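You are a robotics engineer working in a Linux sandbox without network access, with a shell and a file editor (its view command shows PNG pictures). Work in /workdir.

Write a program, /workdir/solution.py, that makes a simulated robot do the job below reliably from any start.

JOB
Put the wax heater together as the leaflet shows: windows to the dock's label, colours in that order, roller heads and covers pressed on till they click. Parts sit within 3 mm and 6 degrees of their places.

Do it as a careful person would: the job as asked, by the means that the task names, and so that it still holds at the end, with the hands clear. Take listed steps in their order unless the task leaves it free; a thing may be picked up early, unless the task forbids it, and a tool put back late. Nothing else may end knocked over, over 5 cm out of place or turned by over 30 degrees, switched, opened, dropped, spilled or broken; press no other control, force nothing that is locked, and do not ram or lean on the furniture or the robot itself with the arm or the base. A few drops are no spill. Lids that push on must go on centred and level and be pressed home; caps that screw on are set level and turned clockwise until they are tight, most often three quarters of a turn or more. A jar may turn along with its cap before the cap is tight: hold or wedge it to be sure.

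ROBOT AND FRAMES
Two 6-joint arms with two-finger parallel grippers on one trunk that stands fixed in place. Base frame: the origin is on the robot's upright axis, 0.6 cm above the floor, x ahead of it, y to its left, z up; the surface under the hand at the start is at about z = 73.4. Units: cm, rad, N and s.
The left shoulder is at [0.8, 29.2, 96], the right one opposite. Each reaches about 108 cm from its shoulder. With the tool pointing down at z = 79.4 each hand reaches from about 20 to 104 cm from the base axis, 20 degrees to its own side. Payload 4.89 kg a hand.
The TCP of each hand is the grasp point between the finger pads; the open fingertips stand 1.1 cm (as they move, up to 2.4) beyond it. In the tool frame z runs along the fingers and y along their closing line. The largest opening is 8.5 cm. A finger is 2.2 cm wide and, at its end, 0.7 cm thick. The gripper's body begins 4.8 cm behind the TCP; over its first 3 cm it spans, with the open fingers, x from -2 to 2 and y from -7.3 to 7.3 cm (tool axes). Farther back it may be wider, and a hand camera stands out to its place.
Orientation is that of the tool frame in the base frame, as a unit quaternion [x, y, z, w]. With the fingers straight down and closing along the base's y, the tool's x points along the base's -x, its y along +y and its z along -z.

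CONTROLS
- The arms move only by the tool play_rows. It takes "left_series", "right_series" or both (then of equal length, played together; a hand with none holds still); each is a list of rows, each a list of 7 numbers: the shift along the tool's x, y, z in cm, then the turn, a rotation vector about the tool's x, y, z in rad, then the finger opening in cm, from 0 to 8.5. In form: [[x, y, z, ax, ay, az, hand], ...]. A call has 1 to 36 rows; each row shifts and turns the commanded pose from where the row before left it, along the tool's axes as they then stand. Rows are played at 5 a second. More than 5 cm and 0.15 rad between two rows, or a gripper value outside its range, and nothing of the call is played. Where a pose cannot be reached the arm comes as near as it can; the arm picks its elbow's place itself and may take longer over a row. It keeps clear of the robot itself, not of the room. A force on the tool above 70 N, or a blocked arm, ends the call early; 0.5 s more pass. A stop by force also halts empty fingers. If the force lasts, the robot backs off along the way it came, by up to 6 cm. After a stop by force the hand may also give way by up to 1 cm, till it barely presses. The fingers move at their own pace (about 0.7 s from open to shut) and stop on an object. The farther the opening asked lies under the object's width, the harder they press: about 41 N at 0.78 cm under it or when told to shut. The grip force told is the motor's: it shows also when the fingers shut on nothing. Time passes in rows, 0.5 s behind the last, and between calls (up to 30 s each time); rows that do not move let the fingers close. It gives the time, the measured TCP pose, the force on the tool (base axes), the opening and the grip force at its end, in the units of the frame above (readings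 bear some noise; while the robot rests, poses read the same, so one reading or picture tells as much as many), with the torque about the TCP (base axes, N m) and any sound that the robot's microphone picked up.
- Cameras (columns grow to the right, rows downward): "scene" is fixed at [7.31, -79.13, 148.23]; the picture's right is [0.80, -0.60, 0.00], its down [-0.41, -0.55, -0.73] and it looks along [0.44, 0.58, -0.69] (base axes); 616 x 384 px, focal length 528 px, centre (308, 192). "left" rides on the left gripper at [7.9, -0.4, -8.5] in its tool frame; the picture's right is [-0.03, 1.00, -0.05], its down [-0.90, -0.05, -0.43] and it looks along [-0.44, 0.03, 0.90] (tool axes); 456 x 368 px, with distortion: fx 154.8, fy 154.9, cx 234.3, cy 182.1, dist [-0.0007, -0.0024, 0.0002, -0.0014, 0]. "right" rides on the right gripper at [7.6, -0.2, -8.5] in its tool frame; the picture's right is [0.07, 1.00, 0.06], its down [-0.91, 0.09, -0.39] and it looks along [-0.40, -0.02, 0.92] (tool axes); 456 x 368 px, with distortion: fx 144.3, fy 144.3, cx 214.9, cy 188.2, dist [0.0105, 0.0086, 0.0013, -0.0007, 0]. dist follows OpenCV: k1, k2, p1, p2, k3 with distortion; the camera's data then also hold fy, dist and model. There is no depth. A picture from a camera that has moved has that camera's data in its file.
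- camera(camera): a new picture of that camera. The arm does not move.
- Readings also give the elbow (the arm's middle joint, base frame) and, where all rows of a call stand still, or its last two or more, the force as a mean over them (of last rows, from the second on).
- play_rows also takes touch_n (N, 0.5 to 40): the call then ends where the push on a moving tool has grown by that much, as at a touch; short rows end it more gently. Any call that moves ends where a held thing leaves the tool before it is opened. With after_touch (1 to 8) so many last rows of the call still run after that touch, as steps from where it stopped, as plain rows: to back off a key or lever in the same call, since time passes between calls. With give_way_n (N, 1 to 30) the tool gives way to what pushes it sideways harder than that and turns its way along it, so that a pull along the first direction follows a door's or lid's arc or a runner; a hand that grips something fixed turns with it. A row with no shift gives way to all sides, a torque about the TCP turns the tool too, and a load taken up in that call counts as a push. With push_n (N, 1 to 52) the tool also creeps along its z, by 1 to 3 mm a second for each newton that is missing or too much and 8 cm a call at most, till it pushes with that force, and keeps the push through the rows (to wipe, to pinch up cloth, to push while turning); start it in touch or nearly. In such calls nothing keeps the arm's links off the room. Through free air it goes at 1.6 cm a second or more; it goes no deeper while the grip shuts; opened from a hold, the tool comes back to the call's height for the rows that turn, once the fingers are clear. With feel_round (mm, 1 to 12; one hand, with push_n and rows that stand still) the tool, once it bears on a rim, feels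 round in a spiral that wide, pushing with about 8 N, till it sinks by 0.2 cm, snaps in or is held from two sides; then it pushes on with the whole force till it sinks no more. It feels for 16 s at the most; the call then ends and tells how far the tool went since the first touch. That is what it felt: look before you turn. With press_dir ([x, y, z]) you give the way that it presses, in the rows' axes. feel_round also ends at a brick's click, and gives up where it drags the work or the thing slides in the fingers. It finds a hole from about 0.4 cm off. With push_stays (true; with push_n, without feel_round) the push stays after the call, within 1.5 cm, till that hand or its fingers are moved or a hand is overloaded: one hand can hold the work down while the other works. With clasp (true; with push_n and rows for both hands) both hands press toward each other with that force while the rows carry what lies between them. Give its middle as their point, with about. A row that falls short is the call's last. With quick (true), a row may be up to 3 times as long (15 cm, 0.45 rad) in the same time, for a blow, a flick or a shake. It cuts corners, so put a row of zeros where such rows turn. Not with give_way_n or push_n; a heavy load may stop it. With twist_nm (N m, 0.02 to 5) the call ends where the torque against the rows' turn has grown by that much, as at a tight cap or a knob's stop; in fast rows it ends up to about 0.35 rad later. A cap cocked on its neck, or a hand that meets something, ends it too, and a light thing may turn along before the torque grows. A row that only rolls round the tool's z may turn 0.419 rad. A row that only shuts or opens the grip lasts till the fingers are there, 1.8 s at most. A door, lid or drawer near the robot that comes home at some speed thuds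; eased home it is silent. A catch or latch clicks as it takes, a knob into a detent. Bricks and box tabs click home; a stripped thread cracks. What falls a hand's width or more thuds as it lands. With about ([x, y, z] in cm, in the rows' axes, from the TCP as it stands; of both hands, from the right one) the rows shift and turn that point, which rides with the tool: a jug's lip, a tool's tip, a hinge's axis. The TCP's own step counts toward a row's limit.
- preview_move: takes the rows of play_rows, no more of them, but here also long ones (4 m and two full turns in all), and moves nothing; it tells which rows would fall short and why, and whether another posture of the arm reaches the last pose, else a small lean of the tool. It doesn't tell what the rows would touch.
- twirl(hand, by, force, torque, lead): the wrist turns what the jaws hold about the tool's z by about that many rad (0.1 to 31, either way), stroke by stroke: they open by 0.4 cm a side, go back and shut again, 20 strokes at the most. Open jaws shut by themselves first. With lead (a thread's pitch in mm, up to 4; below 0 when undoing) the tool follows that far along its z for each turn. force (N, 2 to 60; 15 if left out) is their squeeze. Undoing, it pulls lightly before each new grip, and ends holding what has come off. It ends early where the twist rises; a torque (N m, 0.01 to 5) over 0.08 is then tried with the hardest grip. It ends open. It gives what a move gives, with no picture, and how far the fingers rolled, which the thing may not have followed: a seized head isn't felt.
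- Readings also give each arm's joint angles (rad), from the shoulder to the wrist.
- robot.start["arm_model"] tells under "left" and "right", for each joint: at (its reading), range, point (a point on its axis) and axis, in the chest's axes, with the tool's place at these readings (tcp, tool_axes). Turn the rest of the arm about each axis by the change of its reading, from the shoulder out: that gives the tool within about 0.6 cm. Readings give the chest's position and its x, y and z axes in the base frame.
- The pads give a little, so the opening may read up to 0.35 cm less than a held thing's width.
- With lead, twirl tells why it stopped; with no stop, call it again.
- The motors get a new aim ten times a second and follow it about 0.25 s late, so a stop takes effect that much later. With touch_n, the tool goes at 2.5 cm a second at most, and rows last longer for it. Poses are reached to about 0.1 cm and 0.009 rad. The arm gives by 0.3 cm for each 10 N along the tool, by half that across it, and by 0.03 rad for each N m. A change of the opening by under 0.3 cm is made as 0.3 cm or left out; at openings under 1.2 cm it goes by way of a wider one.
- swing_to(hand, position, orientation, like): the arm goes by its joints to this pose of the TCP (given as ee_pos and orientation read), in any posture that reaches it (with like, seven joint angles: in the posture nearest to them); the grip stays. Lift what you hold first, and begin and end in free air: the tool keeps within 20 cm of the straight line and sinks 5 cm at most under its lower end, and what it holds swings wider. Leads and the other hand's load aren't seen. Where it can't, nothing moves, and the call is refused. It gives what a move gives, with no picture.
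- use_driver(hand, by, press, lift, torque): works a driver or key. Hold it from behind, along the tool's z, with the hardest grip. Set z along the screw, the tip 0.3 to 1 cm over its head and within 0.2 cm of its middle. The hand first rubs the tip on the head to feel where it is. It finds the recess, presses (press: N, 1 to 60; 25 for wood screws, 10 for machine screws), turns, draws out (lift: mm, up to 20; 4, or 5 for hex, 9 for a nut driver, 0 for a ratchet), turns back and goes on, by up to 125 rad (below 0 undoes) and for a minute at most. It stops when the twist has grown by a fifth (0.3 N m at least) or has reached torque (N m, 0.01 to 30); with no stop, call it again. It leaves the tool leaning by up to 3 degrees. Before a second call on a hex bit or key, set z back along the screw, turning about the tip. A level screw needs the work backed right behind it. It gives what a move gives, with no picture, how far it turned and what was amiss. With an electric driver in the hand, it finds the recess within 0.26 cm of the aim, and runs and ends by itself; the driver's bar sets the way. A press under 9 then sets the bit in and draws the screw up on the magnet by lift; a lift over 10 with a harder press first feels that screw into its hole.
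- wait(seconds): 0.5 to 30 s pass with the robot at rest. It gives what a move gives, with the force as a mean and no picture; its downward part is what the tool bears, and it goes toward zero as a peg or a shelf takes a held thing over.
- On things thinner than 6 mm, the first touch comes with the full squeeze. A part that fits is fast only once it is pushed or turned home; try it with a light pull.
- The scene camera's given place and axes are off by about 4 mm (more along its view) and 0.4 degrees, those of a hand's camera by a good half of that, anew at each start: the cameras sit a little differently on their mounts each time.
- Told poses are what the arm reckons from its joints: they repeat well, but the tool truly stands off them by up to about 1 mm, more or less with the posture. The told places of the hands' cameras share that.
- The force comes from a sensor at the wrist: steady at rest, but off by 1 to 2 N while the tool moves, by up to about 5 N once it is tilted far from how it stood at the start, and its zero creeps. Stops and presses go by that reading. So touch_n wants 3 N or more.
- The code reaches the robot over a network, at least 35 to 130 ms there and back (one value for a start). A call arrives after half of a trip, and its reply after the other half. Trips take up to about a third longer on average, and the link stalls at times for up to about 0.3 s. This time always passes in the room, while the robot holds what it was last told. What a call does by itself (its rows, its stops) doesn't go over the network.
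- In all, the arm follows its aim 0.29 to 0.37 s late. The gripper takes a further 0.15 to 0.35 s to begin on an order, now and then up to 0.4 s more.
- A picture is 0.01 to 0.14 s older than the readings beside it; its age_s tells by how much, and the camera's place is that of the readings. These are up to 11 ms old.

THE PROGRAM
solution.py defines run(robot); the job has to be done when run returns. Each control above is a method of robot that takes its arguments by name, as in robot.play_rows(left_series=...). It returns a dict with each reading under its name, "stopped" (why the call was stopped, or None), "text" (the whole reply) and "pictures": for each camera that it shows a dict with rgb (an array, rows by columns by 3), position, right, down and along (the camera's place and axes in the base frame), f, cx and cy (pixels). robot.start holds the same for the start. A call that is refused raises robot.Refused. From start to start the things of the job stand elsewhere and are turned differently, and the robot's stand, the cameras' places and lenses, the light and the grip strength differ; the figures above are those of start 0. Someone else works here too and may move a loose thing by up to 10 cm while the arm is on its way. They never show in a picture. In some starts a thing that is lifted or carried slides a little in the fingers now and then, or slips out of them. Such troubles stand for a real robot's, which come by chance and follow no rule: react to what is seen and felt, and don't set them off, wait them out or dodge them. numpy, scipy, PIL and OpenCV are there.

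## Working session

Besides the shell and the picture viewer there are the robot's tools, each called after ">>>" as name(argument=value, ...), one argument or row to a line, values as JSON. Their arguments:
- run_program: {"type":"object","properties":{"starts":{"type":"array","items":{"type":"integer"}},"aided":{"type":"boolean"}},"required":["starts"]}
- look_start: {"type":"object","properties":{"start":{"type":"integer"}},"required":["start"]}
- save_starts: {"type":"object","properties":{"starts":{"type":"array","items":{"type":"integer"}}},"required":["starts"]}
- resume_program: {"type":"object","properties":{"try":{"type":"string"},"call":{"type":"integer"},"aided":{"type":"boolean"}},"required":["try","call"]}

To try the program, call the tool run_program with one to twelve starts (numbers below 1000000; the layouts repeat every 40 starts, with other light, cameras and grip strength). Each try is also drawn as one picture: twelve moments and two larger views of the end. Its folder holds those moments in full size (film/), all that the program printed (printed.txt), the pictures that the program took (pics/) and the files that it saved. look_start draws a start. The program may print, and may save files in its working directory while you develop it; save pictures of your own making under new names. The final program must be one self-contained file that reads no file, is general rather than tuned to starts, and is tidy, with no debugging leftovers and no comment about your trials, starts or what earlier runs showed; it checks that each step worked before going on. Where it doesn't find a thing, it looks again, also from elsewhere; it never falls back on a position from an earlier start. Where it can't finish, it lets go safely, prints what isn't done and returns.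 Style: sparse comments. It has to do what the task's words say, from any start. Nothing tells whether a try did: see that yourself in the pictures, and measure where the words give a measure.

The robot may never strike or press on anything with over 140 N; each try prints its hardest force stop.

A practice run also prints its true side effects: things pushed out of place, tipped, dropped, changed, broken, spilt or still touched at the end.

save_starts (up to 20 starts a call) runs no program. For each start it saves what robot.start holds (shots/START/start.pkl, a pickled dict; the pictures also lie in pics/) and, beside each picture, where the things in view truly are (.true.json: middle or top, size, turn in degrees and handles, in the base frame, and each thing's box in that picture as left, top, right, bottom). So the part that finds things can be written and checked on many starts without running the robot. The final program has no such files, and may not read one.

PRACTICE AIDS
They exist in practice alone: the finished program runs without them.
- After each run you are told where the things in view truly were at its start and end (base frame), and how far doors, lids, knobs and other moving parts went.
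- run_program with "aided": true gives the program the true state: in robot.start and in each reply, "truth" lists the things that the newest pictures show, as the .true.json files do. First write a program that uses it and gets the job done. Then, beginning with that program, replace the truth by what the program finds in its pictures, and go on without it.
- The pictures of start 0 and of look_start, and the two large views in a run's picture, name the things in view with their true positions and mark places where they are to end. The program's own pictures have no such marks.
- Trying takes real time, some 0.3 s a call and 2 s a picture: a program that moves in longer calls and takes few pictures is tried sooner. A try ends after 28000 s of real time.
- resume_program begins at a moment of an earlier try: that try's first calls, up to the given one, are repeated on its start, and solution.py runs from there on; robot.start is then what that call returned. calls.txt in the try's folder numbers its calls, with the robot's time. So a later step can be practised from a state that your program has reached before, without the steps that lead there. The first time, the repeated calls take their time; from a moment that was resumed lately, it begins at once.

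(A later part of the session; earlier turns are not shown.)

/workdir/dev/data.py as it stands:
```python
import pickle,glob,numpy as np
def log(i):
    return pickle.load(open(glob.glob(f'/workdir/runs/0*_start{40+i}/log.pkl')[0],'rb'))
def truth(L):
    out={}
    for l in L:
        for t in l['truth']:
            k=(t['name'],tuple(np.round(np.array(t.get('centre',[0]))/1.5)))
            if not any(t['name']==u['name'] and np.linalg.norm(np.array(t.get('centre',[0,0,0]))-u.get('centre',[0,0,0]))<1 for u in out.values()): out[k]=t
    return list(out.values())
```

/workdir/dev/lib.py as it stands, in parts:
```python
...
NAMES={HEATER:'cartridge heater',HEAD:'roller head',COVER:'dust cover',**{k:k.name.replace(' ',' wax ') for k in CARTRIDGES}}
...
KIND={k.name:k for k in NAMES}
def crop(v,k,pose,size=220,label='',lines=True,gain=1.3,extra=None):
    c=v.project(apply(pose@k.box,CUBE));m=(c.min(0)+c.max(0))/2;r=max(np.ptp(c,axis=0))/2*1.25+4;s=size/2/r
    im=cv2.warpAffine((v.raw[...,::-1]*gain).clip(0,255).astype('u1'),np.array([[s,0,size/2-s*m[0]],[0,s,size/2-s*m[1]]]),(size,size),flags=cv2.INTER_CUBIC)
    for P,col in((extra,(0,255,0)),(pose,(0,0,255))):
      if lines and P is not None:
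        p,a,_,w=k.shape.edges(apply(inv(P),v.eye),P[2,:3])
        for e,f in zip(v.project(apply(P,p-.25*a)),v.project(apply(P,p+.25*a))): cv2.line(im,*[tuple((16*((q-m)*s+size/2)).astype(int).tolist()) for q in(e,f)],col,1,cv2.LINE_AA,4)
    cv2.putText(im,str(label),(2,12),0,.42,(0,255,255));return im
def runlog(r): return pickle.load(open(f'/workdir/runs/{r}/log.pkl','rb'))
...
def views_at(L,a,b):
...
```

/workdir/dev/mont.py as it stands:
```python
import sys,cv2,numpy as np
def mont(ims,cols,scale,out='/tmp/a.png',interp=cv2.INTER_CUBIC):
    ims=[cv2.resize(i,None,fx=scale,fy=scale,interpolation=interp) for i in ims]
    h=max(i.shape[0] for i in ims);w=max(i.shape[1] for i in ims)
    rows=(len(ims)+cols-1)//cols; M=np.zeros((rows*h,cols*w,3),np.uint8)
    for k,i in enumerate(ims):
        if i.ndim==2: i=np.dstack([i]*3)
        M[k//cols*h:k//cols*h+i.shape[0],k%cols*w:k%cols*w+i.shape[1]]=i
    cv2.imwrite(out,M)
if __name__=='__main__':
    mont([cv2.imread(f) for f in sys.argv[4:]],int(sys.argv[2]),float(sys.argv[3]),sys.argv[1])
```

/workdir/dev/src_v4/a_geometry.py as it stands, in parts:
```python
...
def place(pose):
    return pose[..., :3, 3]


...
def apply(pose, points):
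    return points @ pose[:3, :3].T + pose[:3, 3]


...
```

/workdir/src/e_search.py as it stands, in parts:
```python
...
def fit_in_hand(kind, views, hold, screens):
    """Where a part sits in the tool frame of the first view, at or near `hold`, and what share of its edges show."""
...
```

```bash
cd /workdir; cat src/f_arms.py; cat src/d_edges.py
```

```text
# ---------------------------------------------------------------- arms

TRUNK = np.array([span((-20, 17), (-58, 58), (60, 81)), span((-15, 6), (-12, 12), (81, 150))]
                 + [box((14, 14, 24), (6, y, 91)) for y in (-42, 42)])
OPEN = 8.5


class Arm:
    """Where one arm's links are for a pose, or an array of poses, of its tool."""

    def __init__(self, hand, eye):
        self.hand, self.eye = hand, eye
        self.sign = 1 if hand == 'left' else -1
        self.base, self.offset = np.array([6, 42 * self.sign, 96.0]), -13.4 * self.sign
        self.park = shift(42, 58 * self.sign, 112) @ spin(Z, 23 * self.sign) @ spin(Y, 180)
        self.grippers, self.neighbour = {}, None

    def mind(self, other, tool, *loads):
        """Keep clear of the other arm, whose tool stands in this pose."""
        self.neighbour = grown([*tool @ other.gripper(OPEN), *other.links(tool)[0], *loads], 2)

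    def gripper(self, opening):
        if opening not in self.grippers:
            camera = box((8.6, 5.6, 7.4), self.eye + (-0.8, 0, -2.1))
            self.grippers[opening] = np.array([*gripper_boxes(opening), camera])
        return self.grippers[opening]

    def wrist(self, origin, z):
        """The wrist's centre, the normal of the arm's plane and the middle wrist axis."""
        centre = origin - 24.2 * z
        dx, dy, _ = (centre - self.base).T
        pan = np.arctan2(dy, dx) - np.arcsin(self.offset / np.maximum(np.hypot(dx, dy), 13.4))
        normal = np.array([-np.sin(pan), np.cos(pan), 0 * pan]).T
        return centre, normal, cross(z, normal)

    def stance(self, tool):
        """Place, lean and wrist roll: six numbers that the arm can change evenly."""
        x, y, z = (tool[..., :3, k] for k in range(3))
        zero = -self.wrist(place(tool), z)[2]
        roll = np.arctan2(-dot(zero, y), dot(zero, x))
        return np.concatenate([place(tool), z[..., :2] / np.sinc(tilt(tool) / np.pi)[..., None], roll[..., None]], -1)

    def tool(self, stance):
        origin, lean, roll = np.split(stance, [3, 5], -1)
        angle = norm(lean, axis=-1, keepdims=True)
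        z = np.concatenate([lean * np.sinc(angle / np.pi), -np.cos(angle)], -1)
        zero = -unit(self.wrist(origin, z)[2])
        x = zero * np.cos(roll) + cross(z, zero) * np.sin(roll)
        return frames(x, cross(z, x), z, origin)

    def links(self, tool):
        """Boxes of the wrist housings, forearm and upper arm, and the distance from shoulder to wrist.

        That distance is infinite where the arm can't take the pose.
        """
        centre, normal, axis = self.wrist(place(tool), tool[..., :3, 2])
        bend, axis = norm(axis, axis=-1), unit(axis)
        knee, aside = centre - 10 * axis, self.offset * normal
        out = knee - aside - self.base
        stretch = norm(out, axis=-1)
        along = (stretch ** 2 + 42.5 ** 2 - 39.2 ** 2)[..., None] / (2 * stretch[..., None])
        elbow = self.base + along * unit(out) + np.sqrt(abs(42.5 ** 2 - along ** 2)) * cross(unit(out), normal)
        boxes = rod(np.array([centre, knee, knee - aside, elbow + aside]),
                    np.array([knee, knee - aside, elbow, self.base + aside]), np.array([normal, axis, normal, normal]),
                    np.reshape([4.3, 5, 5, 6], (4,) + (1,) * centre.ndim))
        fine = ((bend > 0.4) & (dot(axis, tool[..., :3, 0]) < 0.98) & (stretch < 79.7)
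                & (dot(out, cross(normal, Z)) > 14) & (norm((centre - self.base)[..., :2], axis=-1) > 24))
        return np.moveaxis(boxes, 0, -3), np.where(fine, stretch, np.inf)

    def stretch(self, tool):
        return self.links(tool)[1]

    def hand_boxes(self, tool, opening, load):
        own = self.gripper(opening)
        return tool[..., None, :, :] @ [own[0] if load is None else load, *own]

    def clearance(self, tool, opening, obstacles, load=None):
        """The least room around fingers, arm and load; coarse parts count as nearer."""
        links, stretch = self.links(tool)
        hand = self.hand_boxes(tool, opening, load)
        moving = np.concatenate([hand, links[..., :3, :, :]], -3)
        margins = np.repeat([0, 0.4, 1.3, 2.3], [7, hand.shape[-3] - 7, 1, 2])
        room = (gaps(moving, obstacles).min(-1) - margins).min(-1)
        forearm, upper_arm = links[..., 2:3, :, :], links[..., 3:, :, :]
        pairs = ((hand[..., -7:, :, :], forearm, 1), (moving[..., :-1, :, :], upper_arm, 2.6),
                 (moving, [*TRUNK, *self.neighbour], 1), (upper_arm, self.neighbour, 1))
        apart = np.all([gaps(first, second).min((-1, -2)) > margin for first, second, margin in pairs], 0)
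        return np.where(np.isfinite(stretch) & apart, room, -np.inf)

    def length(self, start, goal):
        return duration(self.stance(goal) - self.stance(start))


def duration(change):
    """About how many rows a change of stance takes at full speed."""
    return np.maximum(norm(change[..., :3], axis=-1) / 4.5, norm(change[..., 3:], axis=-1) / 0.14)


def stopovers(first, last, count=260):
    """Stances strewn around and above the straight way between two stances, many of them more upright."""
    rng = np.random.default_rng(0)
    stances = first + rng.choice([0, 0, 0.25, 0.5, 0.75, 1, 1], (count, 3)).repeat([3, 2, 1], 1) * (last - first)
    stances[:, :2] += rng.normal(size=(count, 2)) * rng.choice([0, 5, 10, 16], (count, 1))
    stances[:, 2] = min(first[2], last[2]) + 2 + rng.random(count) ** 1.7 * (abs(last[2] - first[2]) + 22)
    stances[::3, 3:5] = rng.normal(0, 0.15, stances[::3, 3:5].shape)
    return stances


def passing(nodes, stance):
    """How closely, from 0 to 1, the leg between each two nodes passes a stance."""
    points = (nodes - stance) / (6, 6, 3, 0.3, 0.3, 0.8)
    inner = points @ points.T
    own = np.diag(inner)[:, None]
    length = own + own.T - 2 * inner + 1e-9
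    share = np.clip((own - inner) / length, 0, 1)
    return np.exp(2 * share * (own - inner) - own - share ** 2 * length)


def route(arm, start, goal, opening, obstacles, risk, load=None):
    """Waypoints of a cheap free way that leaves and enters tight places vertically, or None.

    `risk` prices each row by where the lowest point of hand and load is.
    """
    def column(tool):
        tools = slid(tool, Z, np.arange(0, 31, 1.25))
        room = arm.clearance(tools, opening, obstacles, load)
        free = np.logical_and.accumulate(room[1:] > min(room[0] - 0.3, 0.2))
        return arm.stance(tools[:1 + free.sum()])

    def room_at(stances):
        return arm.clearance(arm.tool(stances), opening, obstacles, load)

    def tightness(room):
        return np.where(room > 0.8, 15 * np.maximum(2 - room, 0), np.inf)

    # The measured start may lie just outside the arm's limits.
    nudges = np.random.default_rng(0).normal(size=(60, 6)) * np.linspace(0, (1, 1, 0.3, 0.04, 0.04, 0.04), 60)
    starts = arm.stance(start) + nudges
    rising, sinking = column(arm.tool(starts[np.isfinite(room_at(starts)).argmax()])), column(goal)
    first, last, ends = 0, len(rising), len(rising) + len(sinking)
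    nodes = np.vstack([rising, sinking, stopovers(rising[0], sinking[0])])
    tight = tightness(room_at(nodes))
    usable = np.isfinite(tight) | (np.arange(len(nodes)) < ends)
    nodes, tight = nodes[usable], tight[usable]
    hands = arm.hand_boxes(arm.tool(nodes), opening, load)
    spots = np.c_[hands[:, 0, :2, 3], (hands[..., 2, 3] - abs(hands[..., 2, :3]).sum(2)).min(1)]
    price = 1 + sum(weight * risk(share * spots + (1 - share) * spots[:, None])
                    for share, weight in ((0, 0.15), (0.33, 0.35), (0.67, 0.35), (1, 0.15)))
    plain = (duration(nodes - nodes[:, None]) + 2) * price
    cost = plain + np.maximum(tight, tight[:, None])
    checked = np.zeros(cost.shape, bool)
    checked[first, :last] = checked[last:ends, last] = True
    cost[checked] = plain[checked]
    for _ in range(250):
        total, before = dijkstra(cost, indices=first, return_predecessors=True)
        if np.isinf(total[last]):
            break
        path = [last]
        while path[0] != first:
            path.insert(0, before[path[0]])
        open_legs = [leg for leg in zip(path, path[1:]) if not checked[leg]]
        if not open_legs:
            return list(arm.tool(nodes[path[1:]]))
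        for a, b in open_legs:
            stances = np.linspace(nodes[a], nodes[b], int(2 * duration(nodes[b] - nodes[a])) + 3)
            tolls = tightness(room_at(stances))
            cost[a, b], checked[a, b] = plain[a, b] + tolls.max(), True
            if tolls.max() > max(tight[a], tight[b]) + 3:
                cost += 0.15 * total[last] * ~checked * passing(nodes, stances[tolls == tolls.max()].mean(0))
    return None


class Trouble(Exception):
    """A step did not work out."""


class Lost(Trouble):
    """Things may no longer be where they were seen."""


class Rig:
    """The robot's controls, in poses."""

    def __init__(self, robot):
        self.robot, self.state, self.clicked = robot, robot.start, False
        self.arms, self.cameras, self.asked = [], {}, dict.fromkeys(HANDS, OPEN)
        for hand in HANDS:
            picture = self.robot.camera(camera=hand)['pictures'][hand]
            self.cameras[hand] = Camera(picture)
            self.arms.append(Arm(hand, apply(inv(self.tool(hand)), np.array(picture['position']))))
        for arm, other in itertools.permutations(self.arms):
            arm.mind(other, other.park)

    def tool(self, hand):
        axes = Rotation.from_quat(self.state[hand + '_orientation']).as_matrix()
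        return pose_of(axes, self.state[hand + '_ee_pos'])

    def opening(self, hand):
        return float(np.clip(self.state[hand + '_opening'], 0, OPEN))

    def force(self, hand):
        return np.array(self.state[hand + '_ft_force'])

    def look(self, hand):
        picture = self.robot.camera(camera=hand)['pictures'][hand]
        return View(self.cameras[hand], picture, self.tool(hand), self.opening(hand))

    def play(self, hand, steps, **options):
        """Play rows of shifts and turns; gives why they stopped, or None."""
        rows = [[*map(float, step), float(self.asked[hand])] for step in steps]
        for first in range(0, len(rows), 36):
            try:
                self.state = self.robot.play_rows(**{hand + '_series': rows[first:first + 36]}, **options)
            except self.robot.Refused as refusal:
                raise Trouble(refusal) from None
            self.clicked |= bool(re.search('heard.*(snap|click)', self.state['text']))
            if self.state['stopped']:
                break
        return self.state['stopped']

    def grip(self, hand, opening):
        self.asked[hand] = opening
        self.play(hand, np.zeros((1, 6)))
        return self.opening(hand)

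    def weigh(self, hand):
        self.play(hand, np.zeros((6, 6)))
        return -self.state.get(hand + '_mean force', self.force(hand))[2]

    def legs(self, arm, waypoints):
        """Rows for each leg of a way, easing in and out."""
        start = self.tool(arm.hand)
        for goal in waypoints:
            if arm.length(start, goal) < 0.005:
                continue
            first, last = arm.stance(start), arm.stance(goal)
            for count in itertools.count(int(duration(last - first)) + 3):
                pace = np.minimum(np.minimum(np.arange(count), np.arange(count)[::-1]) + 0.7, 2.5)
                poses = arm.tool(first + np.outer(np.r_[0, pace].cumsum() / pace.sum(), last - first))
                steps = np.array([np.r_[place(step), turn_vector(step)] for step in inv(poses[:-1]) @ poses[1:]])
                if norm(steps[:, :3], axis=1).max() < 4.9 and norm(steps[:, 3:], axis=1).max() < 0.148:
                    break
                if count > 150:
                    raise Trouble('the wrist would have to flip over')
            yield list(steps)
            start = goal

    def follow(self, arm, waypoints):
        """Move through free air, and check that the tool arrived."""
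        steps = sum(self.legs(arm, waypoints), [])
        for _ in range(3):
            stopped = self.play(arm.hand, steps + [np.zeros(6)])
            if stopped or norm(self.force(arm.hand)) > 15:
                raise Lost(stopped or 'the tool met something')
            left = arm.length(self.tool(arm.hand), waypoints[-1])
            if left < 0.2 and norm(place(self.tool(arm.hand)) - place(waypoints[-1])) < 0.25:
                return
            if left > 2:
                break
            steps = sum(self.legs(arm, waypoints[-1:]), [])
        raise Trouble('the arm fell short')

    def give_way(self, arm):
        """Yield to whatever pushes on the tool."""
        for _ in range(8):
            if norm(self.force(arm.hand)) > 9:
                self.play(arm.hand, [np.r_[0.4 * unit(self.force(arm.hand)) @ self.tool(arm.hand)[:3, :3], 0, 0, 0]])

    def probe(self, hand, goal, force, step=0.4):
        """Move straight and slowly until the goal or a touch; tells whether it touched."""
        move = inv(self.tool(hand)) @ goal
        count = min(int(max(norm(place(move)) / step, norm(turn_vector(move)) / 0.03)) + 1, 36)
        stopped = self.play(hand, [np.r_[place(move), turn_vector(move)] / count] * count, touch_n=force)
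        if stopped and 'left the tool' in stopped:
            raise Lost(stopped)
        return bool(stopped)

    def press(self, hand, force, floor):
        """Push straight down for as long as the tool keeps sinking toward the height `floor`."""
        while True:
            before = self.tool(hand)
            self.play(hand, np.zeros((5, 6)), push_n=force, press_dir=[float(v) for v in -before[2, :3]])
            if not floor + 0.2 < self.tool(hand)[2, 3] < before[2, 3] - 0.4:
                return


# ---------------------------------------------------------------- fitting shapes to edges

def edge_matches(shape, pose, view, boxes, reach):
    """Look for the shape's edges within `reach` cm of where the pose puts them.

    Gives, for each piece of edge in sight: its point, the pixels it moves across
    itself for each cm, how far off it was found, how clearly, and its weight.
    """
    point, along, across, weight = shape.edges(apply(inv(pose), view.eye), pose[2, :3])
    seen = view.sees(apply(pose, point), boxes)
    point, along, across = apply(pose, point[seen]), along[seen] @ pose[:3, :3].T, across[seen] @ pose[:3, :3].T
    line = view.project(point[:, None] + np.linspace(-0.4, 0.4, 7)[:, None] * along[:, None])
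    slope = (view.project(point[:, None] + 0.01 * np.eye(3)) - line[:, 3:4]) / 0.01
    run = line[:, -1] - line[:, 0]
    normal = unit(run[:, ::-1] * (1, -1))
    normal *= np.sign(dot(dot(slope, normal[:, None]), across))[:, None]
    slope = dot(slope, normal[:, None])
    width = np.clip(reach * norm(slope, axis=1), 1.0, 12)
    most = np.ceil(width.max(initial=1)) + 2
    steps = np.arange(-most, most + 0.1, 0.5)
    strip = line[:, None] + steps[:, None, None] * normal[:, None, None]
    profile = sample(view.map(shape.feature), strip).mean(2)
    rise = (profile[:, 4:] - profile[:, :-4]) / shape.contrast
    rise = np.maximum(rise, 0) if rise.ndim == 2 else norm(rise, axis=2)
    left, peak, right = rise[:, :-2], rise[:, 1:-1], rise[:, 2:]
    offset = steps[3:-3] + np.clip(0.25 * (right - left) / (2 * peak - left - right + 1e-6), -0.5, 0.5)
    strength = np.tanh(peak) * (peak >= left) * (peak > right)
    best = np.arange(len(point)), (strength * np.exp(-(offset / width[:, None]) ** 2)).argmax(1)
    return point, slope, offset[best], strength[best], weight[seen] * np.minimum(norm(run, axis=1) / 6, 1)


def solve(rows, offsets, weights, spread, prior, scale):
    """Robust least squares with a Gaussian prior of this spread around `prior`."""
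    step = np.zeros(len(spread))
    stiff = 0.25 / np.square(spread)
    for _ in range(4):
        weight = weights / (1 + ((offsets - rows @ step) / scale) ** 2) ** 2
        step = np.linalg.solve((rows.T * weight) @ rows + np.diag(stiff),
                               rows.T @ (weight * offsets) + stiff * prior)
    return step


def twist_rows(points, slopes, centre):
    return np.hstack([slopes, cross(points - centre, slopes)])


def calibrate(dock, views):
    """Fit the dock's pose and the mounts of the cameras together; gives the pose."""
    cameras = list(dict.fromkeys(view.camera for view in views))
    spread = [2, 2, 2, 1e-5, 1e-5, 0.1] + [0.07, 0.07, 0.15, 0.002, 0.002, 0.002] * len(cameras)
    for reach in (1.0, 1.0, 0.6, 0.4, 0.25, 0.2, 0.15):
        found = []
        for view in views:
            points, slopes, offsets, strength, weight = edge_matches(DOCK, dock, view, (), reach)
            rows = np.zeros((len(points), len(spread)))
            rows[:, :6] = twist_rows(points, slopes, place(dock))
            at = 6 + 6 * cameras.index(view.camera)
            rows[:, at:at + 6] = -twist_rows(points, slopes, view.eye) @ np.kron(np.eye(2), view.told[:3, :3])
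            found.append((rows, offsets, strength * weight))
        prior = np.concatenate([np.zeros(6)] + [-camera.mount for camera in cameras])
        step = solve(*map(np.concatenate, zip(*found)), spread, prior, 6 * reach)
        dock = nudged(dock, step[:6])
        for camera, change in zip(cameras, step[6:].reshape(-1, 6)):
            camera.mount += change
    return dock


def matches(shape, pose, views, boxes, reach):
    found = [edge_matches(shape, pose, view, boxes, reach) for view in views]
    return [np.concatenate(column) for column in zip(*found)]


def refine(shape, pose, views, boxes, freedom, reaches):
    """Move the pose onto the edges; the rows of `freedom` are the twists it may make."""
    moved = np.zeros(len(freedom))
    for reach in reaches:
        points, slopes, offsets, strength, weight = matches(shape, pose, views, boxes, reach)
        rows = twist_rows(points, slopes, place(pose)) @ freedom.T
        scale = np.maximum(reach * norm(slopes, axis=1), 0.8)
        step = solve(rows, offsets, strength * weight, np.ones(len(freedom)), -moved, scale)
        moved += step
        pose = nudged(pose, step @ freedom)
    return pose


def support(shape, pose, views, boxes):
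    """What share of the shape's edges the pictures show, and how many more than by chance."""
    _, slopes, offsets, strength, weight = matches(shape, pose, views, boxes, 0.2)
    slack = 0.5 + 0.08 * norm(slopes, axis=1)
    shown = (strength * weight * np.exp(-(offsets / slack) ** 2)).sum()
    return shown / (weight.sum() + 3), shown - 0.25 * weight.sum()
```

```bash
cd /workdir; cat src/g_plan.py; sed -n '/^class Kind/,$p' src/b_shapes.py
```

```text
# ---------------------------------------------------------------- planning

class Grasp:
    """The tool's pose in a part's frame: closing along one of its axes, leaning about that axis."""

    def __init__(self, kind, axis, degrees, flip, height, depth):
        closing = np.eye(3)[axis]
        z = spin(closing, degrees)[:3, :3] @ -(Y if axis == 2 else Z)
        self.axis, self.width = axis, float(kind.size[axis])
        tip = height * Z + depth * z
        axes = np.column_stack([cross(flip * closing, z), flip * closing, z])
        self.pose = pose_of(axes, tip - fingertip(self.width) * z)
        pad = tip + grid((-1, 1.1), (-3.65, 0), 0, 0.2)[..., [0, 2, 1]].reshape(-1, 3) @ axes.T
        touching = pad[(abs(pad - place(kind.body)) < np.diag(kind.body)[:3] - 0.1).all(1)]
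        self.area = 0.04 * len(touching)
        self.centre = touching.sum(0) / max(len(touching), 1)
        self.cost = 3 / min(self.area + 0.01, 4.5) + 0.6 * norm(self.centre[:2]) + (0.3, 0, 1.5)[axis]


@functools.cache
def grasps(kind):
    heights = {HEAD: (-0.2, 0.05), COVER: (0, 0.8, 1.5), HEATER: (-3.6, 0, 3.7)}.get(kind, (-4, 0, 3.8, 4.05))
    options = itertools.product(range(3), np.arange(0, 360, 7.5), (-1, 1), heights, (1.1, 0.7, 0.3, -0.1, -0.5))
    found = (Grasp(kind, *option) for option in options if kind.size[option[0]] < 7)
    bodies = [gripper_boxes(min(width, OPEN))[6:] for width in kind.size]
    return [grasp for grasp in found
            if grasp.area > 1.8 and gaps(grasp.pose @ bodies[grasp.axis], kind.box).min() > 0.3]


class Part:
    def __init__(self, kind, pose):
        self.kind, self.pose, self.slot, self.moves = kind, pose, None, 0

    @property
    def box(self):
        return self.pose @ (self.kind.box if self.slot is None else self.kind.body)


class Transfer:
    """How one arm takes a part from its pose to a goal, with the openings before and after."""

    def __init__(self, cost, arm, grasp, goal, before, after):
        self.cost, self.arm, self.grasp, self.goal = cost, arm, grasp, goal
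        self.before, self.after = before, after


def way_out(tool):
    """The steepest way up along which the pads slide past a part."""
    return unit(Z - tool[2, 1] * tool[:3, 1])


def approach(arm, tool, width, obstacles, slacks, rise, least=0.25):
    """Cost and opening for coming down to a grasp, or None. Table and board come first in `obstacles`."""
    if arm.clearance(tool, width, obstacles) < least + 0.03:
        return None
    path = slid(tool, way_out(tool), (0, rise, 1.5, 3.5, 6, 9, 13))
    stretch = arm.stretch(path)
    if np.isinf(stretch[1]):
        return None
    room, opening = -1, None
    for slack in slacks:
        if slack / 2 > room and arm.clearance(tool, width + slack, obstacles[:2]) > least + 0.03:
            around = arm.clearance(path[np.isfinite(stretch)], width + slack, obstacles[2:]).min()
            room, opening = max((room, opening), (min(around, slack / 2), width + slack))
    return (0.4 / max(room, 0.1) + 0.1 * max(stretch[:2].max() - 74, 0), opening) if room >= least else None


def transfers(arms, kind, pose, goals, obstacles, rise, limit=np.inf, enough=0.0, least=0.25, puts=None):
    """Yields ways to bring a part to one of the goals, cheapest first to within `enough`."""
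    options = grasps(kind)
    ups = np.array([pose, *goals])[:, 2, :3].T
    down = -np.array([grasp.pose[:3, 2] for grasp in options]) @ ups
    fine = (down > [0.42] + [0.2] * len(goals)) & (np.array([grasp.centre for grasp in options]) @ ups > -0.3)
    lean = np.arccos(np.clip(down, 0, 1))
    costs = (np.array([grasp.cost + 3 * pose[2, grasp.axis] ** 2 for grasp in options])[:, None]
             + lean[:, :1] ** 2 + lean[:, 1:] ** 3)
    pairs = np.argwhere(fine[:, :1] & fine[:, 1:] & (costs < limit))
    ready, picks, puts = [], {}, {} if puts is None else puts
    for i, j in pairs[np.argsort(costs[tuple(pairs.T)], kind='stable')]:
        grasp, goal = options[i], goals[j]
        while ready and ready[0].cost < costs[i, j] + 1.5 + enough:
            yield ready.pop(0)
        for arm in arms:
            if (arm, i) not in picks and puts.get((arm, i, j), True):
                picks[arm, i] = approach(arm, pose @ grasp.pose, grasp.width, obstacles, (2.0, 1.4, 0.9), 7, least)
            if picks.get((arm, i)) and (arm, i, j) not in puts:
                puts[arm, i, j] = approach(arm, goal @ grasp.pose, grasp.width, obstacles, (1.4, 0.7), rise)
            pick, put = picks.get((arm, i)), puts.get((arm, i, j))
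            if pick and put:
                turning = norm((arm.stance(pose @ grasp.pose) - arm.stance(goal @ grasp.pose))[3:])
                cost = costs[i, j] + pick[0] + put[0] + 0.08 * turning
                ready.append(Transfer(cost, arm, grasp, goal, pick[1], put[1]))
                ready.sort(key=lambda transfer: transfer.cost)
    yield from ready


class Bench:
    """What is known of the things on the table."""

    def __init__(self, arms, dock, leaflet):
        self.arms, self.dock, self.parts, self.letdowns = arms, dock, [], []
        towel, far_end = span((-53, -22), (16, 40), (TABLE, 7)), span((64, 120), (-25, 60), (TABLE, 27))
        self.fixed = [*dock @ FIXTURES, leaflet, dock @ towel, dock @ far_end]

    def loose(self, kind=None):
        return [part for part in self.parts if part.slot is None and kind in (None, part.kind)]

    def obstacles(self, *parts):
        return np.array([*self.fixed, *(other.box for other in self.parts if other not in parts)])

    def others(self, *parts):
        """What, apart from the fixtures, may hide or prop up a part."""
        return [*grown(self.fixed[-3:], -0.9), *self.obstacles(*parts)[len(self.fixed):]]

    def glow(self, kind, views, part=None):
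        if kind in CARTRIDGES:
            return Glow(kind, views, self.dock @ TABLE_TOP, self.fixed[-3:])
        return Glow(kind, views, self.dock @ MAT, self.obstacles(part)[2 if kind is COVER else 3:])

    def has_room(self, fit, found):
        """Whether a part can be where this fit has it; of the stacks it can only reach into those that are open."""
        kind, steps = fit.kind, collections.Counter(part.slot for part in self.parts)
        shut = [part.box for part in self.parts if part.slot is not None and steps[part.slot] not in (1, kind.step)]
        shut.append(self.fixed[2 if all(steps[slot] for slot in range(3)) else 0])
        others = self.others() + [other.pose @ other.kind.box for other in found]
        twins = (other.kind is kind and norm(place(other.pose - fit.pose)) < 2 for other in self.parts + found)
        gap = min(footing(kind, fit.pose, self.dock, others), gaps(fit.pose @ kind.box, shut).min())
        return gap > -0.5 and not any(twins)

    def doubts(self, part):
        """How often a part of this kind in this place has come to nothing."""
        return sum(kind is part.kind and norm(spot - place(part.pose)) < 3.5 for kind, spot in self.letdowns)

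    def merit(self, fit, glow=None):
        return fit.share - 0.15 * self.doubts(fit) + (0.3 * glow.at(place(fit.pose)[None])[0] if glow else 0)

    def admit(self, fits, count, glow=None):
        """Take the best of these fits for parts, as long as they leave each other room; gives their merits."""
        found = []
        for fit in sorted(fits, key=lambda fit: -fit.evidence):
            if self.has_room(fit, found):
                found.append(fit)
        found = sorted(found, key=lambda fit: -self.merit(fit, glow))[:count]
        self.parts += [Part(fit.kind, fit.pose) for fit in found]
        for fit in found:  # DEV
            note('found', fit.kind.name, round(fit.share, 2), *[0.3, round(self.merit(fit, glow), 2)] * bool(glow), pose=fit.pose)  # DEV
        return [self.merit(fit, glow) for fit in found]

    def fits_at(self, kind, poses, views):
        nearest = [nearest_views(views, pose) for pose in poses]
        return [Fit(kind, pose, self.dock, near, self.others()) for pose, near in zip(poses, nearest) if near]

    def locate(self, tasks, views):
        """Find the parts for these tasks, first those that are plain to see; tells whether all seem found."""
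        counts, merits = collections.Counter(kind for kind, _ in tasks), []
        last_seen = {kind: [part.pose for part in self.loose(kind)] for kind in counts}
        self.parts = [part for part in self.parts if part.slot is not None]
        for kind, count in counts.items():
            poses = last_seen[kind] + resting(kind, self.dock, views, self.others(), 4 + 3 * count)
            self.admit([fit for fit in self.fits_at(kind, poses, views) if self.merit(fit) > kind.sure], count)
        for kind, count in (counts - collections.Counter(part.kind for part in self.loose())).items():
            poses = last_seen[kind] + resting(kind, self.dock, views, self.others(), 7 + 3 * count)
            if kind.step == tasks[0][0].step:
                heights = np.arange(0, kind.depth, 0.8)
                poses += [pose for slot in range(3) for pose in slid(self.seats(kind, slot)[0], Z, heights)]
            glow, fits = self.glow(kind, views), self.fits_at(kind, poses, views)
            for spot in glow.spots(self.dock, 3 + count):
                fits += tumbled(glow, spot, self.dock, self.others())
            merits += self.admit([fit for fit in fits if fit.share > 0.22], count, glow)
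        return len(self.loose()) == len(tasks) and min(merits, default=1) > 0.55

    def seats(self, kind, slot):
        seat = self.dock @ shift(SLOTS[slot], 0, kind.home)
        for part in self.parts:
            if part.slot == slot and part.kind in CARTRIDGES:
                seat[:2, 3] = part.pose[:2, 3]
        return [seat] if kind is HEATER else [seat, seat @ spin(Z, 180)]

    def sits_in(self, part, slot):
        """The seat in whose mouth the part already stands the right way round, or None."""
        for seat in self.seats(part.kind, slot):
            off = inv(seat) @ part.pose
            if norm(off[:2, 3]) < 0.5 and abs(off[2, 3]) < part.kind.depth + 0.1 and norm(turn_vector(off)) < 0.12:
                return seat
        return None

    def to_seat(self, part, slot, pose=None, **options):
        return transfers(self.arms, part.kind, part.pose if pose is None else pose, self.seats(part.kind, slot),
                         self.obstacles(part), part.kind.depth + 2, **options)

    def free_spots(self, part):
        """Level places with the most room around them, as x and y in the dock's frame."""
        spots = np.array(list(itertools.product([-42, -38, *range(-24, 19, 3), 38, 42, 46], range(-14, 7, 2))), float)
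        room = gaps([box((1, 1, 20), (x, y, 9)) for x, y in spots], inv(self.dock) @ self.obstacles(part)[2:]).min(1)
        cost = (0.04 * norm((spots - (0, -12)) * (1, 2), axis=1) - 0.5 * np.minimum(room, 9)
                + 0.03 * norm(spots - place(inv(self.dock) @ part.pose)[:2], axis=1))
        chosen = []
        for k in np.argsort(cost):
            if room[k] > 4.5 and all(norm(spots[k] - other) > 9 for other in chosen):
                chosen.append(spots[k])
        return chosen[:6]

    def free_poses(self, part):
        """Yields groups of resting poses in the open, the handiest first."""
        standing, lying, on_edge = [np.eye(4)], [spin(X, 90), spin(X, -90)], [spin(Y, 90), spin(Y, -90)]
        rests = (standing, lying, on_edge) if part.kind.size[2] > 7 else (lying, standing, on_edge)
        spots, things = self.free_spots(part), self.obstacles(part)[2:]
        for group, some in itertools.product(rests, (spots[:2], spots[2:])):
            height = abs(group[0][2, :3]) @ part.kind.size / 2
            poses = [self.dock @ shift(x, y, ground(x, y) + height) @ spin(Z, yaw) @ rest
                     for (x, y), rest, yaw in itertools.product(some, group, (0, 45, -45, 90, -90, 135, -135, 180))]
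            yield [pose for pose in poses if gaps(pose @ part.kind.box, things).min() > 1.5
                   and norm(place(pose) - place(part.pose)) + 5 * norm(turn_vector(inv(pose) @ part.pose)) > 5]

    def to_free_spot(self, part, slot, least):
        """Yields ways to set a part down, if possible where it can well be taken to its seat."""
        groups, puts = list(self.free_poses(part)), {}
        for limit, goals in itertools.product((3.8, 6, None), groups):
            if limit:
                goals = [goal for goal in goals
                         if any(self.to_seat(part, slot, goal, limit=limit, enough=9, puts=puts))]
            yield from itertools.islice(transfers(self.arms, part.kind, part.pose, goals, self.obstacles(part), 6,
                                                  enough=0.5, least=least), 10)

    def can_take(self, part, least=0.25, without=()):
        obstacles = self.obstacles(part, *without)
        return any(approach(arm, part.pose @ grasp.pose, grasp.width, obstacles, (0.9,), 7, least)
                   for grasp in grasps(part.kind) for arm in self.arms
                   if tilt(part.pose @ grasp.pose) < 1.13 and part.pose[2, :3] @ grasp.centre > -0.3)

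    def blockers(self, part, least):
        """The fewest loose neighbours without which the part could be taken."""
        near = [other for other in self.loose() if other is not part]
        near.sort(key=lambda other: gaps(other.box, part.box).min())
        groups = (group for count in (1, 2, 4) for group in itertools.combinations(near[:4], min(count, len(near))))
        return next((group for group in groups if self.can_take(part, least, group)), ())

    def gets_shut_in(self, part):
        """Whether the stacks on the dock will leave too little room to take this part."""
        if gaps(part.box, self.dock @ DOCK_BODY).min() > 8:
            return False
        stacks = [self.dock @ span((x - 2.8, x + 2.8), (-1.7, 1.7), (0, part.kind.mouth + 0.6)) for x in SLOTS]
        staying = [other.box for other in self.loose() if other is not part and other.kind.step >= part.kind.step]
        obstacles = np.array([*self.fixed, *stacks, *staying])
        ways = (approach(arm, part.pose @ grasp.pose, grasp.width, obstacles, (1.4,), 7)
                for grasp in grasps(part.kind) for arm in self.arms
                if grasp.axis < 2 and grasp.area > 2.5 and tilt(part.pose @ grasp.pose) < 0.8)
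        return not any(way and way[0] < 0.9 for way in ways)
class Kind:
    """A kind of part.

    `glow` is a feature with the values between which it starts to look like one.
    A fit that shows the share `sure` of its edges is beyond doubt.
    Seated, its middle is `home` above the board; its foot enters the seat at `mouth`.
    The `nudges` (N) get it past the mouth, the `pushes` over the last `tight` cm.
    """

    def __init__(self, name, size, shape, glow, step, home, mouth, tight, nudges, pushes, body=None):
        self.name, self.size, self.box, self.shape, self.glow = name, np.array(size), box(size), shape, glow
        self.step, self.home, self.mouth, self.depth = step, home, mouth, mouth - home + size[2] / 2
        self.tight, self.nudges, self.pushes, self.clicks = tight, nudges, pushes, step > 1
        self.body = self.box if body is None else body
        self.flips = (np.eye(4), spin(X, 180), spin(Y, 180), spin(Z, 180))[:(4, 2, 2, 1)[step]]
        self.sure = (0.55, 0.4, 0.45, 0.4)[step]
        self.outline = Shape(tones, 0.15, 0, shape.solids)


def cartridge(colour, contrast):
    body, neck = box((4.7, 2.3, 10.4), (0, 0, -0.4)), box((4, 1.55, 0.8), (0, 0, 5.2))
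    shape = Shape(colour, contrast, 0.45, [(body, (0, 0, 0.25), 1), (neck, SHARP, 1)])
    return Kind(colour.__name__ + ' cartridge', (4.7, 2.3, 11.2), shape, (colour, contrast / 2, 3 * contrast),
                step=1, home=9.25, mouth=11.85, tight=8.2, nudges=(15,), pushes=(42, 52), body=body)


HEATER = Kind('heater', (5.6, 3.4, 10.6),
              Shape(white, 0.25, 0.35, [(box((5.6, 3.4, 10.6)), (0, 0, 0.3), 1),
                                        (box((4.9, 2.7, 0), (0, 0, 5.3)), SHARP, 0),
                                        (box((1.5, 0, 5.5), (0, -1.7, 1.4)), SHARP, -0.5),
                                        (box((0.45, 0, 5.3), (-1.5, -1.7, 1.35)), SHARP, -0.5),
                                        (box((0.45, 0, 5.3), (1.5, -1.7, 1.35)), SHARP, -0.5)]),
              (white, 1.2, 2.6), step=0, home=6.55, mouth=3.6, tight=0.5, nudges=(11,), pushes=(25,))
HEAD = Kind('roller head', (4.7, 2.3, 2.9),
            Shape(white, 0.3, 0.15, [(box((4.7, 2.3, 1.8), (0, 0, -0.55)), (0, 0, 0.1), 1),
                                     (box((4.5, 1.5, 1.8), (0, 0, 0.55)), (0.7, 0, 0), 0.6),
                                     (box((4.1, 1.7, 0), (0, 0, -1.45)), SHARP, -1)]),
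            (white, 1.4, 2.6), step=2, home=15.45, mouth=14.85, tight=0.9, nudges=(20, 32), pushes=(44, 52))
COVER = Kind('cover', (5.6, 3.4, 5.6), Shape(sheen, 0.25, 0.15, [(box((5.6, 3.4, 5.6)), (0.1, 0.1, 0.1), 1)]),
             (bluish, 0, 1), step=3, home=14.65, mouth=16.9, tight=0.3, nudges=(11,), pushes=(30, 42, 52))
# In the leaflet's order: left to right as seen from the label's side.
CARTRIDGES = [cartridge(yellow, 0.2), cartridge(pink, 0.15), cartridge(green, 0.1)]

BOARD = span((-30, 30), (-21, 12), (-3, 0))
TABLE_TOP = span((-53, 120), (-24.8, 60), (-20, TABLE))
MAT = span((-49, 49), (-23.5, 60), (TABLE - 0.1, TABLE))
DOCK_BODY = box((23.6, 7.6, 3.6), (0, 0, 1.8))
STOPS = ([box((4.6, 9.6, 0.9), (x, 0, 0.45)) for x in (-9.1, 9.1)] + [box((25.6, 4.6, 0.9), (0, 0, 0.45))])
HOLDERS = [box(size, (24.5 + x, y + row, 1.1)) for row in (2, -7, -16) for size, x, y in (
    ((6.3, 0.6, 2.2), 0, -1.65), ((6.3, 0.6, 2.2), 0, 1.65), ((0.6, 3.9, 2.2), -2.85, 0), ((0.6, 3.9, 2.2), 2.85, 0))]
FIXTURES = np.array([TABLE_TOP, BOARD, DOCK_BODY, *STOPS, *HOLDERS])
SCREENS = np.array([DOCK_BODY] + [box((6.3, 3.9, 2.2), (24.5, row, 1.1)) for row in (2, -7, -16)])
```

```bash
cd /workdir; cat dev/t_seated.py; cat dev/lib.py | head -80; cat dev/t_inhand.py; grep -n -i -E "SLID|across|carried" runs/025_start98/notes.txt | cut -c1-140 | head -30
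```

```text
import os;os.environ['OPENBLAS_NUM_THREADS']='1'
exec(open('/workdir/dev/lib.py').read())
def nxt(k,s): return CARTRIDGES[s] if k is HEATER else HEAD if k.step==1 else COVER if k is HEAD else None
def sh(k,P,V,B,extra=()):
    sc=[*B.dock@SCREENS,*B.others(),*extra]
    return support(k.shape,P,V,sc)
def one(r):
    L=pickle.load(open(r,'rb'));out=[];r=r[14:-8]
    for i,l in enumerate(L):
        if l['tag']=='released':
            B=bench_at(L,l['n']-1);k=KIND[l['a'][0]];x,y,z=place(inv(B.dock)@l['pose'])
            if abs(y)>.5 or abs(z-k.home)>.1: continue
            s=int(round(x/7.6))+1;V=views_at(L,l['n'],l['n']);B.parts=[p for p in B.parts if p.slot is not None]
            out.append(('rel',k.step,1,*sh(k,l['pose'],V,B),r,l['n']))
            n=nxt(k,s)
            if n: out.append(('rel',n.step,0,*sh(n,B.seats(n,s)[0],V,B,[l['pose']@k.body]),r,l['n']))
        if l['tag']=='survey':
            B=bench_at(L,l['n']);P=[p for p in L[:i] if p['tag']=='pic'][-l['a'][1]:];V=views_at(L,P[0]['n'],P[-1]['n']);A=[p for p in B.parts if p.slot is not None]
            for s in range(3):
                st=sorted([p for p in A if p.slot==s],key=lambda p:p.kind.step);n=HEATER
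                if st:
                    p=st[-1];B.parts=[q for q in A if q is not p];out.append(('sur',p.kind.step,1,*sh(p.kind,p.pose,nearest_views(V,p.pose),B),r,l['n']));n=nxt(p.kind,s)
                B.parts=A
                if n: Q=B.seats(n,s)[0];out.append(('sur',n.step,0,*sh(n,Q,nearest_views(V,Q),B),r,l['n']))
    return out
R=sum(pmap(one,sorted(glob.glob('/workdir/runs/019*/log.pkl')+glob.glob('/workdir/runs/02[0145]*/log.pkl'))),[])
for w,st,t in itertools.product(('rel','sur'),range(4),(1,0)):
    a=sorted([r for r in R if r[:3]==(w,st,t)],key=lambda r:r[3]*(1 if t else -1))
    if a: print(w,st,t,len(a),np.percentile([r[3] for r in a],[0,2,10,50,90,98,100]),[(r[5],r[6],round(float(r[3]),2),round(float(r[4]),1)) for r in a[:2]])
import glob,sys,time,warnings
sys.path.insert(0,'/workdir/dev')
for f in sorted(glob.glob('/workdir/src/*.py')): exec(compile(open(f).read(),f,'exec'))
from data import *
from mont import mont
np.set_printoptions(precision=2,suppress=True,linewidth=170)
def tool_of(st,h): return pose_of(Rotation.from_quat(st[h+'_orientation']).as_matrix(),st[h+'_ee_pos'])
def views_of(L):
    C={};V=[]
    for l in L:
        h=l['cam']
        if h=='scene':continue
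        if h not in C:C[h]=Camera(l['pic'])
        V.append(View(C[h],l['pic'],tool_of(l['state'],h),l['state'][h+'_opening']));V[-1].tag=l['tag']
    return V
TR=pickle.load(open('/workdir/data/truth40.pkl','rb'))
def true_dock(i):
    d=[t for t in TR[i] if t['name']=='heater dock'][0];return shift(*d['centre'])@spin(Z,d['yaw'])@shift(z=-1.8)
def diff(A,B):
    E=inv(A)@B;return np.r_[place(E),np.degrees(turn_vector(E))]
CAL=pickle.load(open('/workdir/data/cal40.pkl','rb'))
def load(i):
    V=views_of(log(i))
    for c,m in zip(dict.fromkeys(v.camera for v in V),CAL[i][1]): c.mount=m.copy()
    learn_colours(CAL[i][0],V);return V,CAL[i][0]
def true_pose(t):
    P=shift(*t['centre'])@spin(Z,t['yaw'])@spin(X,t['tilt'])
    return P
warnings.simplefilter('ignore')
NAMES={HEATER:'cartridge heater',HEAD:'roller head',COVER:'dust cover',**{k:k.name.replace(' ',' wax ') for k in CARTRIDGES}}
def pmap(f,a):
    import multiprocessing as mp
    cv2.setNumThreads(0)
    with mp.get_context('fork').Pool(2) as p: return p.map(f,a,1)
KIND={k.name:k for k in NAMES}
def crop(v,k,pose,size=220,label='',lines=True,gain=1.3,extra=None):
    c=v.project(apply(pose@k.box,CUBE));m=(c.min(0)+c.max(0))/2;r=max(np.ptp(c,axis=0))/2*1.25+4;s=size/2/r
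    im=cv2.warpAffine((v.raw[...,::-1]*gain).clip(0,255).astype('u1'),np.array([[s,0,size/2-s*m[0]],[0,s,size/2-s*m[1]]]),(size,size),flags=cv2.INTER_CUBIC)
    for P,col in((extra,(0,255,0)),(pose,(0,0,255))):
      if lines and P is not None:
        p,a,_,w=k.shape.edges(apply(inv(P),v.eye),P[2,:3])
        for e,f in zip(v.project(apply(P,p-.25*a)),v.project(apply(P,p+.25*a))): cv2.line(im,*[tuple((16*((q-m)*s+size/2)).astype(int).tolist()) for q in(e,f)],col,1,cv2.LINE_AA,4)
    cv2.putText(im,str(label),(2,12),0,.42,(0,255,255));return im
def runlog(r): return pickle.load(open(f'/workdir/runs/{r}/log.pkl','rb'))
def arms_of(L):
    P=[l for l in L if l['tag']=='pic'][:2]
    A=[Arm(l['cam'],apply(inv(tool_of(l['state'],l['cam'])),np.array(l['pic']['position']))) for l in P];A[0].mind(A[1],A[1].park);A[1].mind(A[0],A[0].park);return A
def bench_at(L,n):
    S=[l for l in L if l['tag'] in('state','survey') and 'parts' in l and l['n']<=n][-1]
    B=Bench(arms_of(L),S['dock'],None);B.fixed=S['fixed']
    for k,P,s in S['parts']: B.parts.append(Part(KIND[k],P));B.parts[-1].slot=s
    B.todo=[(KIND[k],s) for k,s in S['todo']];return B
def views_at(L,a,b):
    C={}
    for l in [l for l in L if l['tag']=='pic'][:2]: C[l['cam']]=Camera(l['pic'])
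    for h,c in [l for l in L if l['tag']=='dock'][0]['cameras'].items(): vars(C[h]).update(c)
    V=[]
    for l in L:
        if l['tag']=='pic' and a<=l['n']<=b and l['cam']!='scene':
            h=l['cam'];V.append(View(C[h],l['pic'],tool_of(l['state'],h),l['state'][h+'_opening']));V[-1].n=l['n'];V[-1].truth=l['truth'];V[-1].hand=h
    return V
NOTES=[]
def note(*a,**k): NOTES.append((a,k))
import os;os.environ['OPENBLAS_NUM_THREADS']='1'
exec(open('/workdir/dev/lib.py').read())
def variant(kind,views,hold,screens):
    tool, fits = views[0].tool, []
    views[0].clear[:] = 1
    for x,z in grid((-1.4,1.5),(-1.4,1.5),0,.35)[...,:2].reshape(-1,2):
      if np.hypot(x,z)<1.45:
        for rot in (.008,.02):
            freedom = np.diag([0.3, 0.05, 0.3, 0, rot, 0])[[0, 1, 2, 4]] @ np.kron(np.eye(2), tool[:3, :3].T)
            pose = refine(kind.outline, tool @ shift(x,0,z) @ hold, views, screens, freedom, (0.3, 0.2, 0.15))
            sh=[support(kind.outline, pose, V, screens)[0] for V in (views,views[:1],views[1:])]
            fits.append((np.hypot(x,z),rot,*sh,support(kind.shape, pose, views, screens)[0],*place(pose-tool@hold),norm(turn_vector(inv(tool@hold)@pose))))
    return np.array(fits)
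def one(r):
    L=runlog(r[14:]);R=[]
    for i,l in enumerate(L):
        if l['tag']=='across' and l['a'][1]>1:
            c=[p for p in L[:i] if p['tag']=='carried'][-1];k=KIND[l['a'][0]];V=views_at(L,c['n'],l['n'])
            t=min([t for v in V for t in v.truth if t['name']==NAMES[k]],key=lambda t:norm(place(c['pose'])-t['centre']))
            e=t['centre']-place(c['pose'])
            if norm(e)>.25 or k.step>1 or l['n']%3==0: R.append((r[15:],l['n'],k.name,e,place(l['pose']-c['pose']),variant(k,V,l['hold'],l['screens'])))
    return R
R=sum(pmap(one,sorted(glob.glob('/workdir/runs/'+sys.argv[1]))),[]);pickle.dump(R,open('/tmp/inhand.pkl','wb'));print(len(R))
18:62 carried heater 3.4 0.85 1.9 | true-est [ 0.08 -0.01 -0.59] yaw -0.0 tilt 1/0
19:65 across heater 2 24 0.75 1.9 | true-est [ 0.01  0.01 -0.07] yaw -0.0 tilt 1/1
20:65 SLID heater | true-est [ 0.01  0.01 -0.07] yaw -0.0 tilt 1/1
29:89 carried heater 3.4 0.77 1.0 | true-est [-0.    0.04 -0.06] yaw -0.3 tilt 1/0
38:113 carried heater 3.4 0.77 0.3 | true-est [ 0.06 -0.05  0.03] yaw -0.1 tilt 0/0
64:179 carried pink cartridge 2.32 0.79 0.5 | true-est [-0.03 -0.04 -0.09] yaw 0.6 tilt 0/0
73:203 carried yellow cartridge 4.68 0.82 0.7 | true-est [ 0.08 -0.04 -0.06] yaw -0.1 tilt 0/0
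87:243 carried green cartridge 2.28 0.63 6.9 | true-est [-1.19  1.75 -0.02] yaw 0.8 tilt 4/0
88:247 across green cartridge 2 14 0.62 7.6 | true-est [-0.4   0.44  0.34] yaw 0.8 tilt 4/2
89:247 SLID green cartridge | true-est [-0.4   0.44  0.34] yaw 0.8 tilt 4/2
116:345 carried roller head 4.68 0.63 0.7 | true-est [ 0.04 -0.03  0.06] yaw -0.4 tilt 0/0
117:348 across roller head 2 13 0.68 0.8 | true-est [-0.11 -0.18 -0.07] yaw -0.4 tilt 0/2
132:394 carried roller head 4.68 0.77 0.6 | true-est [0.05 0.06 0.03] yaw -0.2 tilt 0/0
133:398 across roller head 2 14 0.72 0.7 | true-est [ 0.14  0.11 -0.13] yaw -0.2 tilt 0/3
142:422 carried roller head 4.68 0.73 0.2 | true-est [0.   0.03 0.01] yaw -0.4 tilt 4/0
143:425 across roller head 2 13 0.66 0.2 | true-est [ 0.03  0.02 -0.  ] yaw -0.4 tilt 4/2
```

```bash
cd /workdir; sed -n 80,112p runs/025_start98/notes.txt | cut -c1-170; cat > /tmp/t1.py <<'E'
exec(open('/workdir/dev/lib.py').read())
L=runlog('025_start98')
i,l=[(i,l) for i,l in enumerate(L) if l['tag']=='across' and l['n']==247][0]
c=[p for p in L[:i] if p['tag']=='carried'][-1];k=KIND[l['a'][0]];V=views_at(L,c['n'],l['n'])
t=min([t for v in V for t in v.truth if t['name']==NAMES[k]],key=lambda t:norm(place(c['pose'])-t['centre']))
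tool=V[0].tool;h=l['hold'];print(h, apply(inv(tool),t['centre']))
for _ in range(3):
    h,s=fit_in_hand(k,V,h,l['screens']);print(place(h),s,t['centre']-place(tool@h),np.degrees(np.arccos((tool@h)[2,2])))
cv2.imwrite('/tmp/m.png',np.hstack([crop(v,k,tool@h,400) for v in V]))
E
python3 /tmp/t1.py
```

```text
220 inspect green cartridge 4 0.55 3.7 | true-est [-0.06 -0.03 -0.1 ] yaw -71.6 tilt 90/90
220 MOVE green cartridge 0.25
222 hover green cartridge 0.74 right y 0 0 7.5 | true-est [-0.06 -0.03 -0.1 ] yaw -71.6 tilt 90/90
229 released green cartridge | true-est [-0.03 -0.01 -0.1 ] yaw 63.5 tilt 90/90
229 state 7
237 inspect green cartridge 4 0.58 3.9 | true-est [-0.07 -0.04 -0.1 ] yaw 63.7 tilt 90/90
239 hover green cartridge 0.6 right y 38 52 3.0 | true-est [-0.07 -0.04 -0.1 ] yaw 63.7 tilt 90/90
243 carried green cartridge 2.28 0.63 6.9 | true-est [-1.19  1.75 -0.02] yaw 0.8 tilt 4/0
247 across green cartridge 2 14 0.62 7.6 | true-est [-0.4   0.44  0.34] yaw 0.8 tilt 4/2
247 SLID green cartridge | true-est [-0.4   0.44  0.34] yaw 0.8 tilt 4/2
249   over [-0.01  0.03  9.74] [-1.2, 2.2, -1.8] False 
250   mouth [-0.01  0.04  7.73] [-1.2, 2.3, 0.9] False stopped in row 15
251   lower [0.82 0.07 6.67] [-1.1, 1.1, 2.0] False stopped in row 11
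258   press [ 2.41 -0.03 -0.22] [13.8, -24.5, 31.7] False 
262 released green cartridge | true-est [  4.94 -13.03  -7.1 ] yaw -89.2 tilt 90/0
262 state 6
271 inspect roller head 4 0.53 5.06 | true-est [-0.01 -0.03 -0.1 ] yaw -0.3 tilt 90/90
275 hover roller head 0.42 right x 53 38 2.6 | true-est [-0.01 -0.03 -0.1 ] yaw -0.3 tilt 90/90
278 TROUBLE stopped in row 17 (right hand): the held thing left the tool; the commanded pose is now the measured one
305 survey 6 12
305 found roller head 0.71 | true-est [-0.08 -0.03 -0.22] yaw 0.6 tilt 117/116
305 found roller head 0.66 | true-est [-0.15 -0.04 -0.1 ] yaw 0.4 tilt 90/90
305 found roller head 0.63 | true-est [-0.07 -0.13 -0.1 ] yaw 0.6 tilt 90/90
305 found cover 0.5 | true-est [-0.15 -0.06 -0.05] yaw 0.0 tilt 90/90
305 found cover 0.5 | true-est [ 0.01  0.02 -0.05] yaw -89.6 tilt 90/90
305 found cover 0.49 | true-est [-0.05 -0.05 -0.05] yaw 89.9 tilt 90/90
305 state 6
313 inspect roller head 4 0.71 5.36 | true-est [-0.03 -0.09 -0.11] yaw 0.5 tilt 117/117
313 MOVE roller head 0.25
321 inspect roller head 4 0.59 4.06 | true-est [-0.04 -0.11 -0.1 ] yaw -0.3 tilt 90/90
321 MOVE roller head 0.25
323 hover roller head 0.61 left z 0 0 4.0 | true-est [-0.04 -0.11 -0.1 ] yaw -0.3 tilt 90/90
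330 released roller head | true-est [ 0.05  0.2  -0.1 ] yaw -0.2 tilt 90/90
[[ 0.61 -0.    0.79 -3.2 ]
 [-0.   -1.   -0.    0.  ]
 [ 0.79  0.   -0.61  4.63]
 [ 0.    0.    0.    1.  ]] [-1.92 -0.04  6.32]
[-2.55  0.06  6.06] 0.6234259236477881 [-0.4   0.44  0.34] 1.7151869255470058
[-1.98  0.03  6.37] 0.7425656614127393 [-0.06 -0.04  0.08] 3.482258664606121
[-1.98  0.04  6.38] 0.7472711629842926 [-0.06 -0.05  0.09] 3.597369768227476
```

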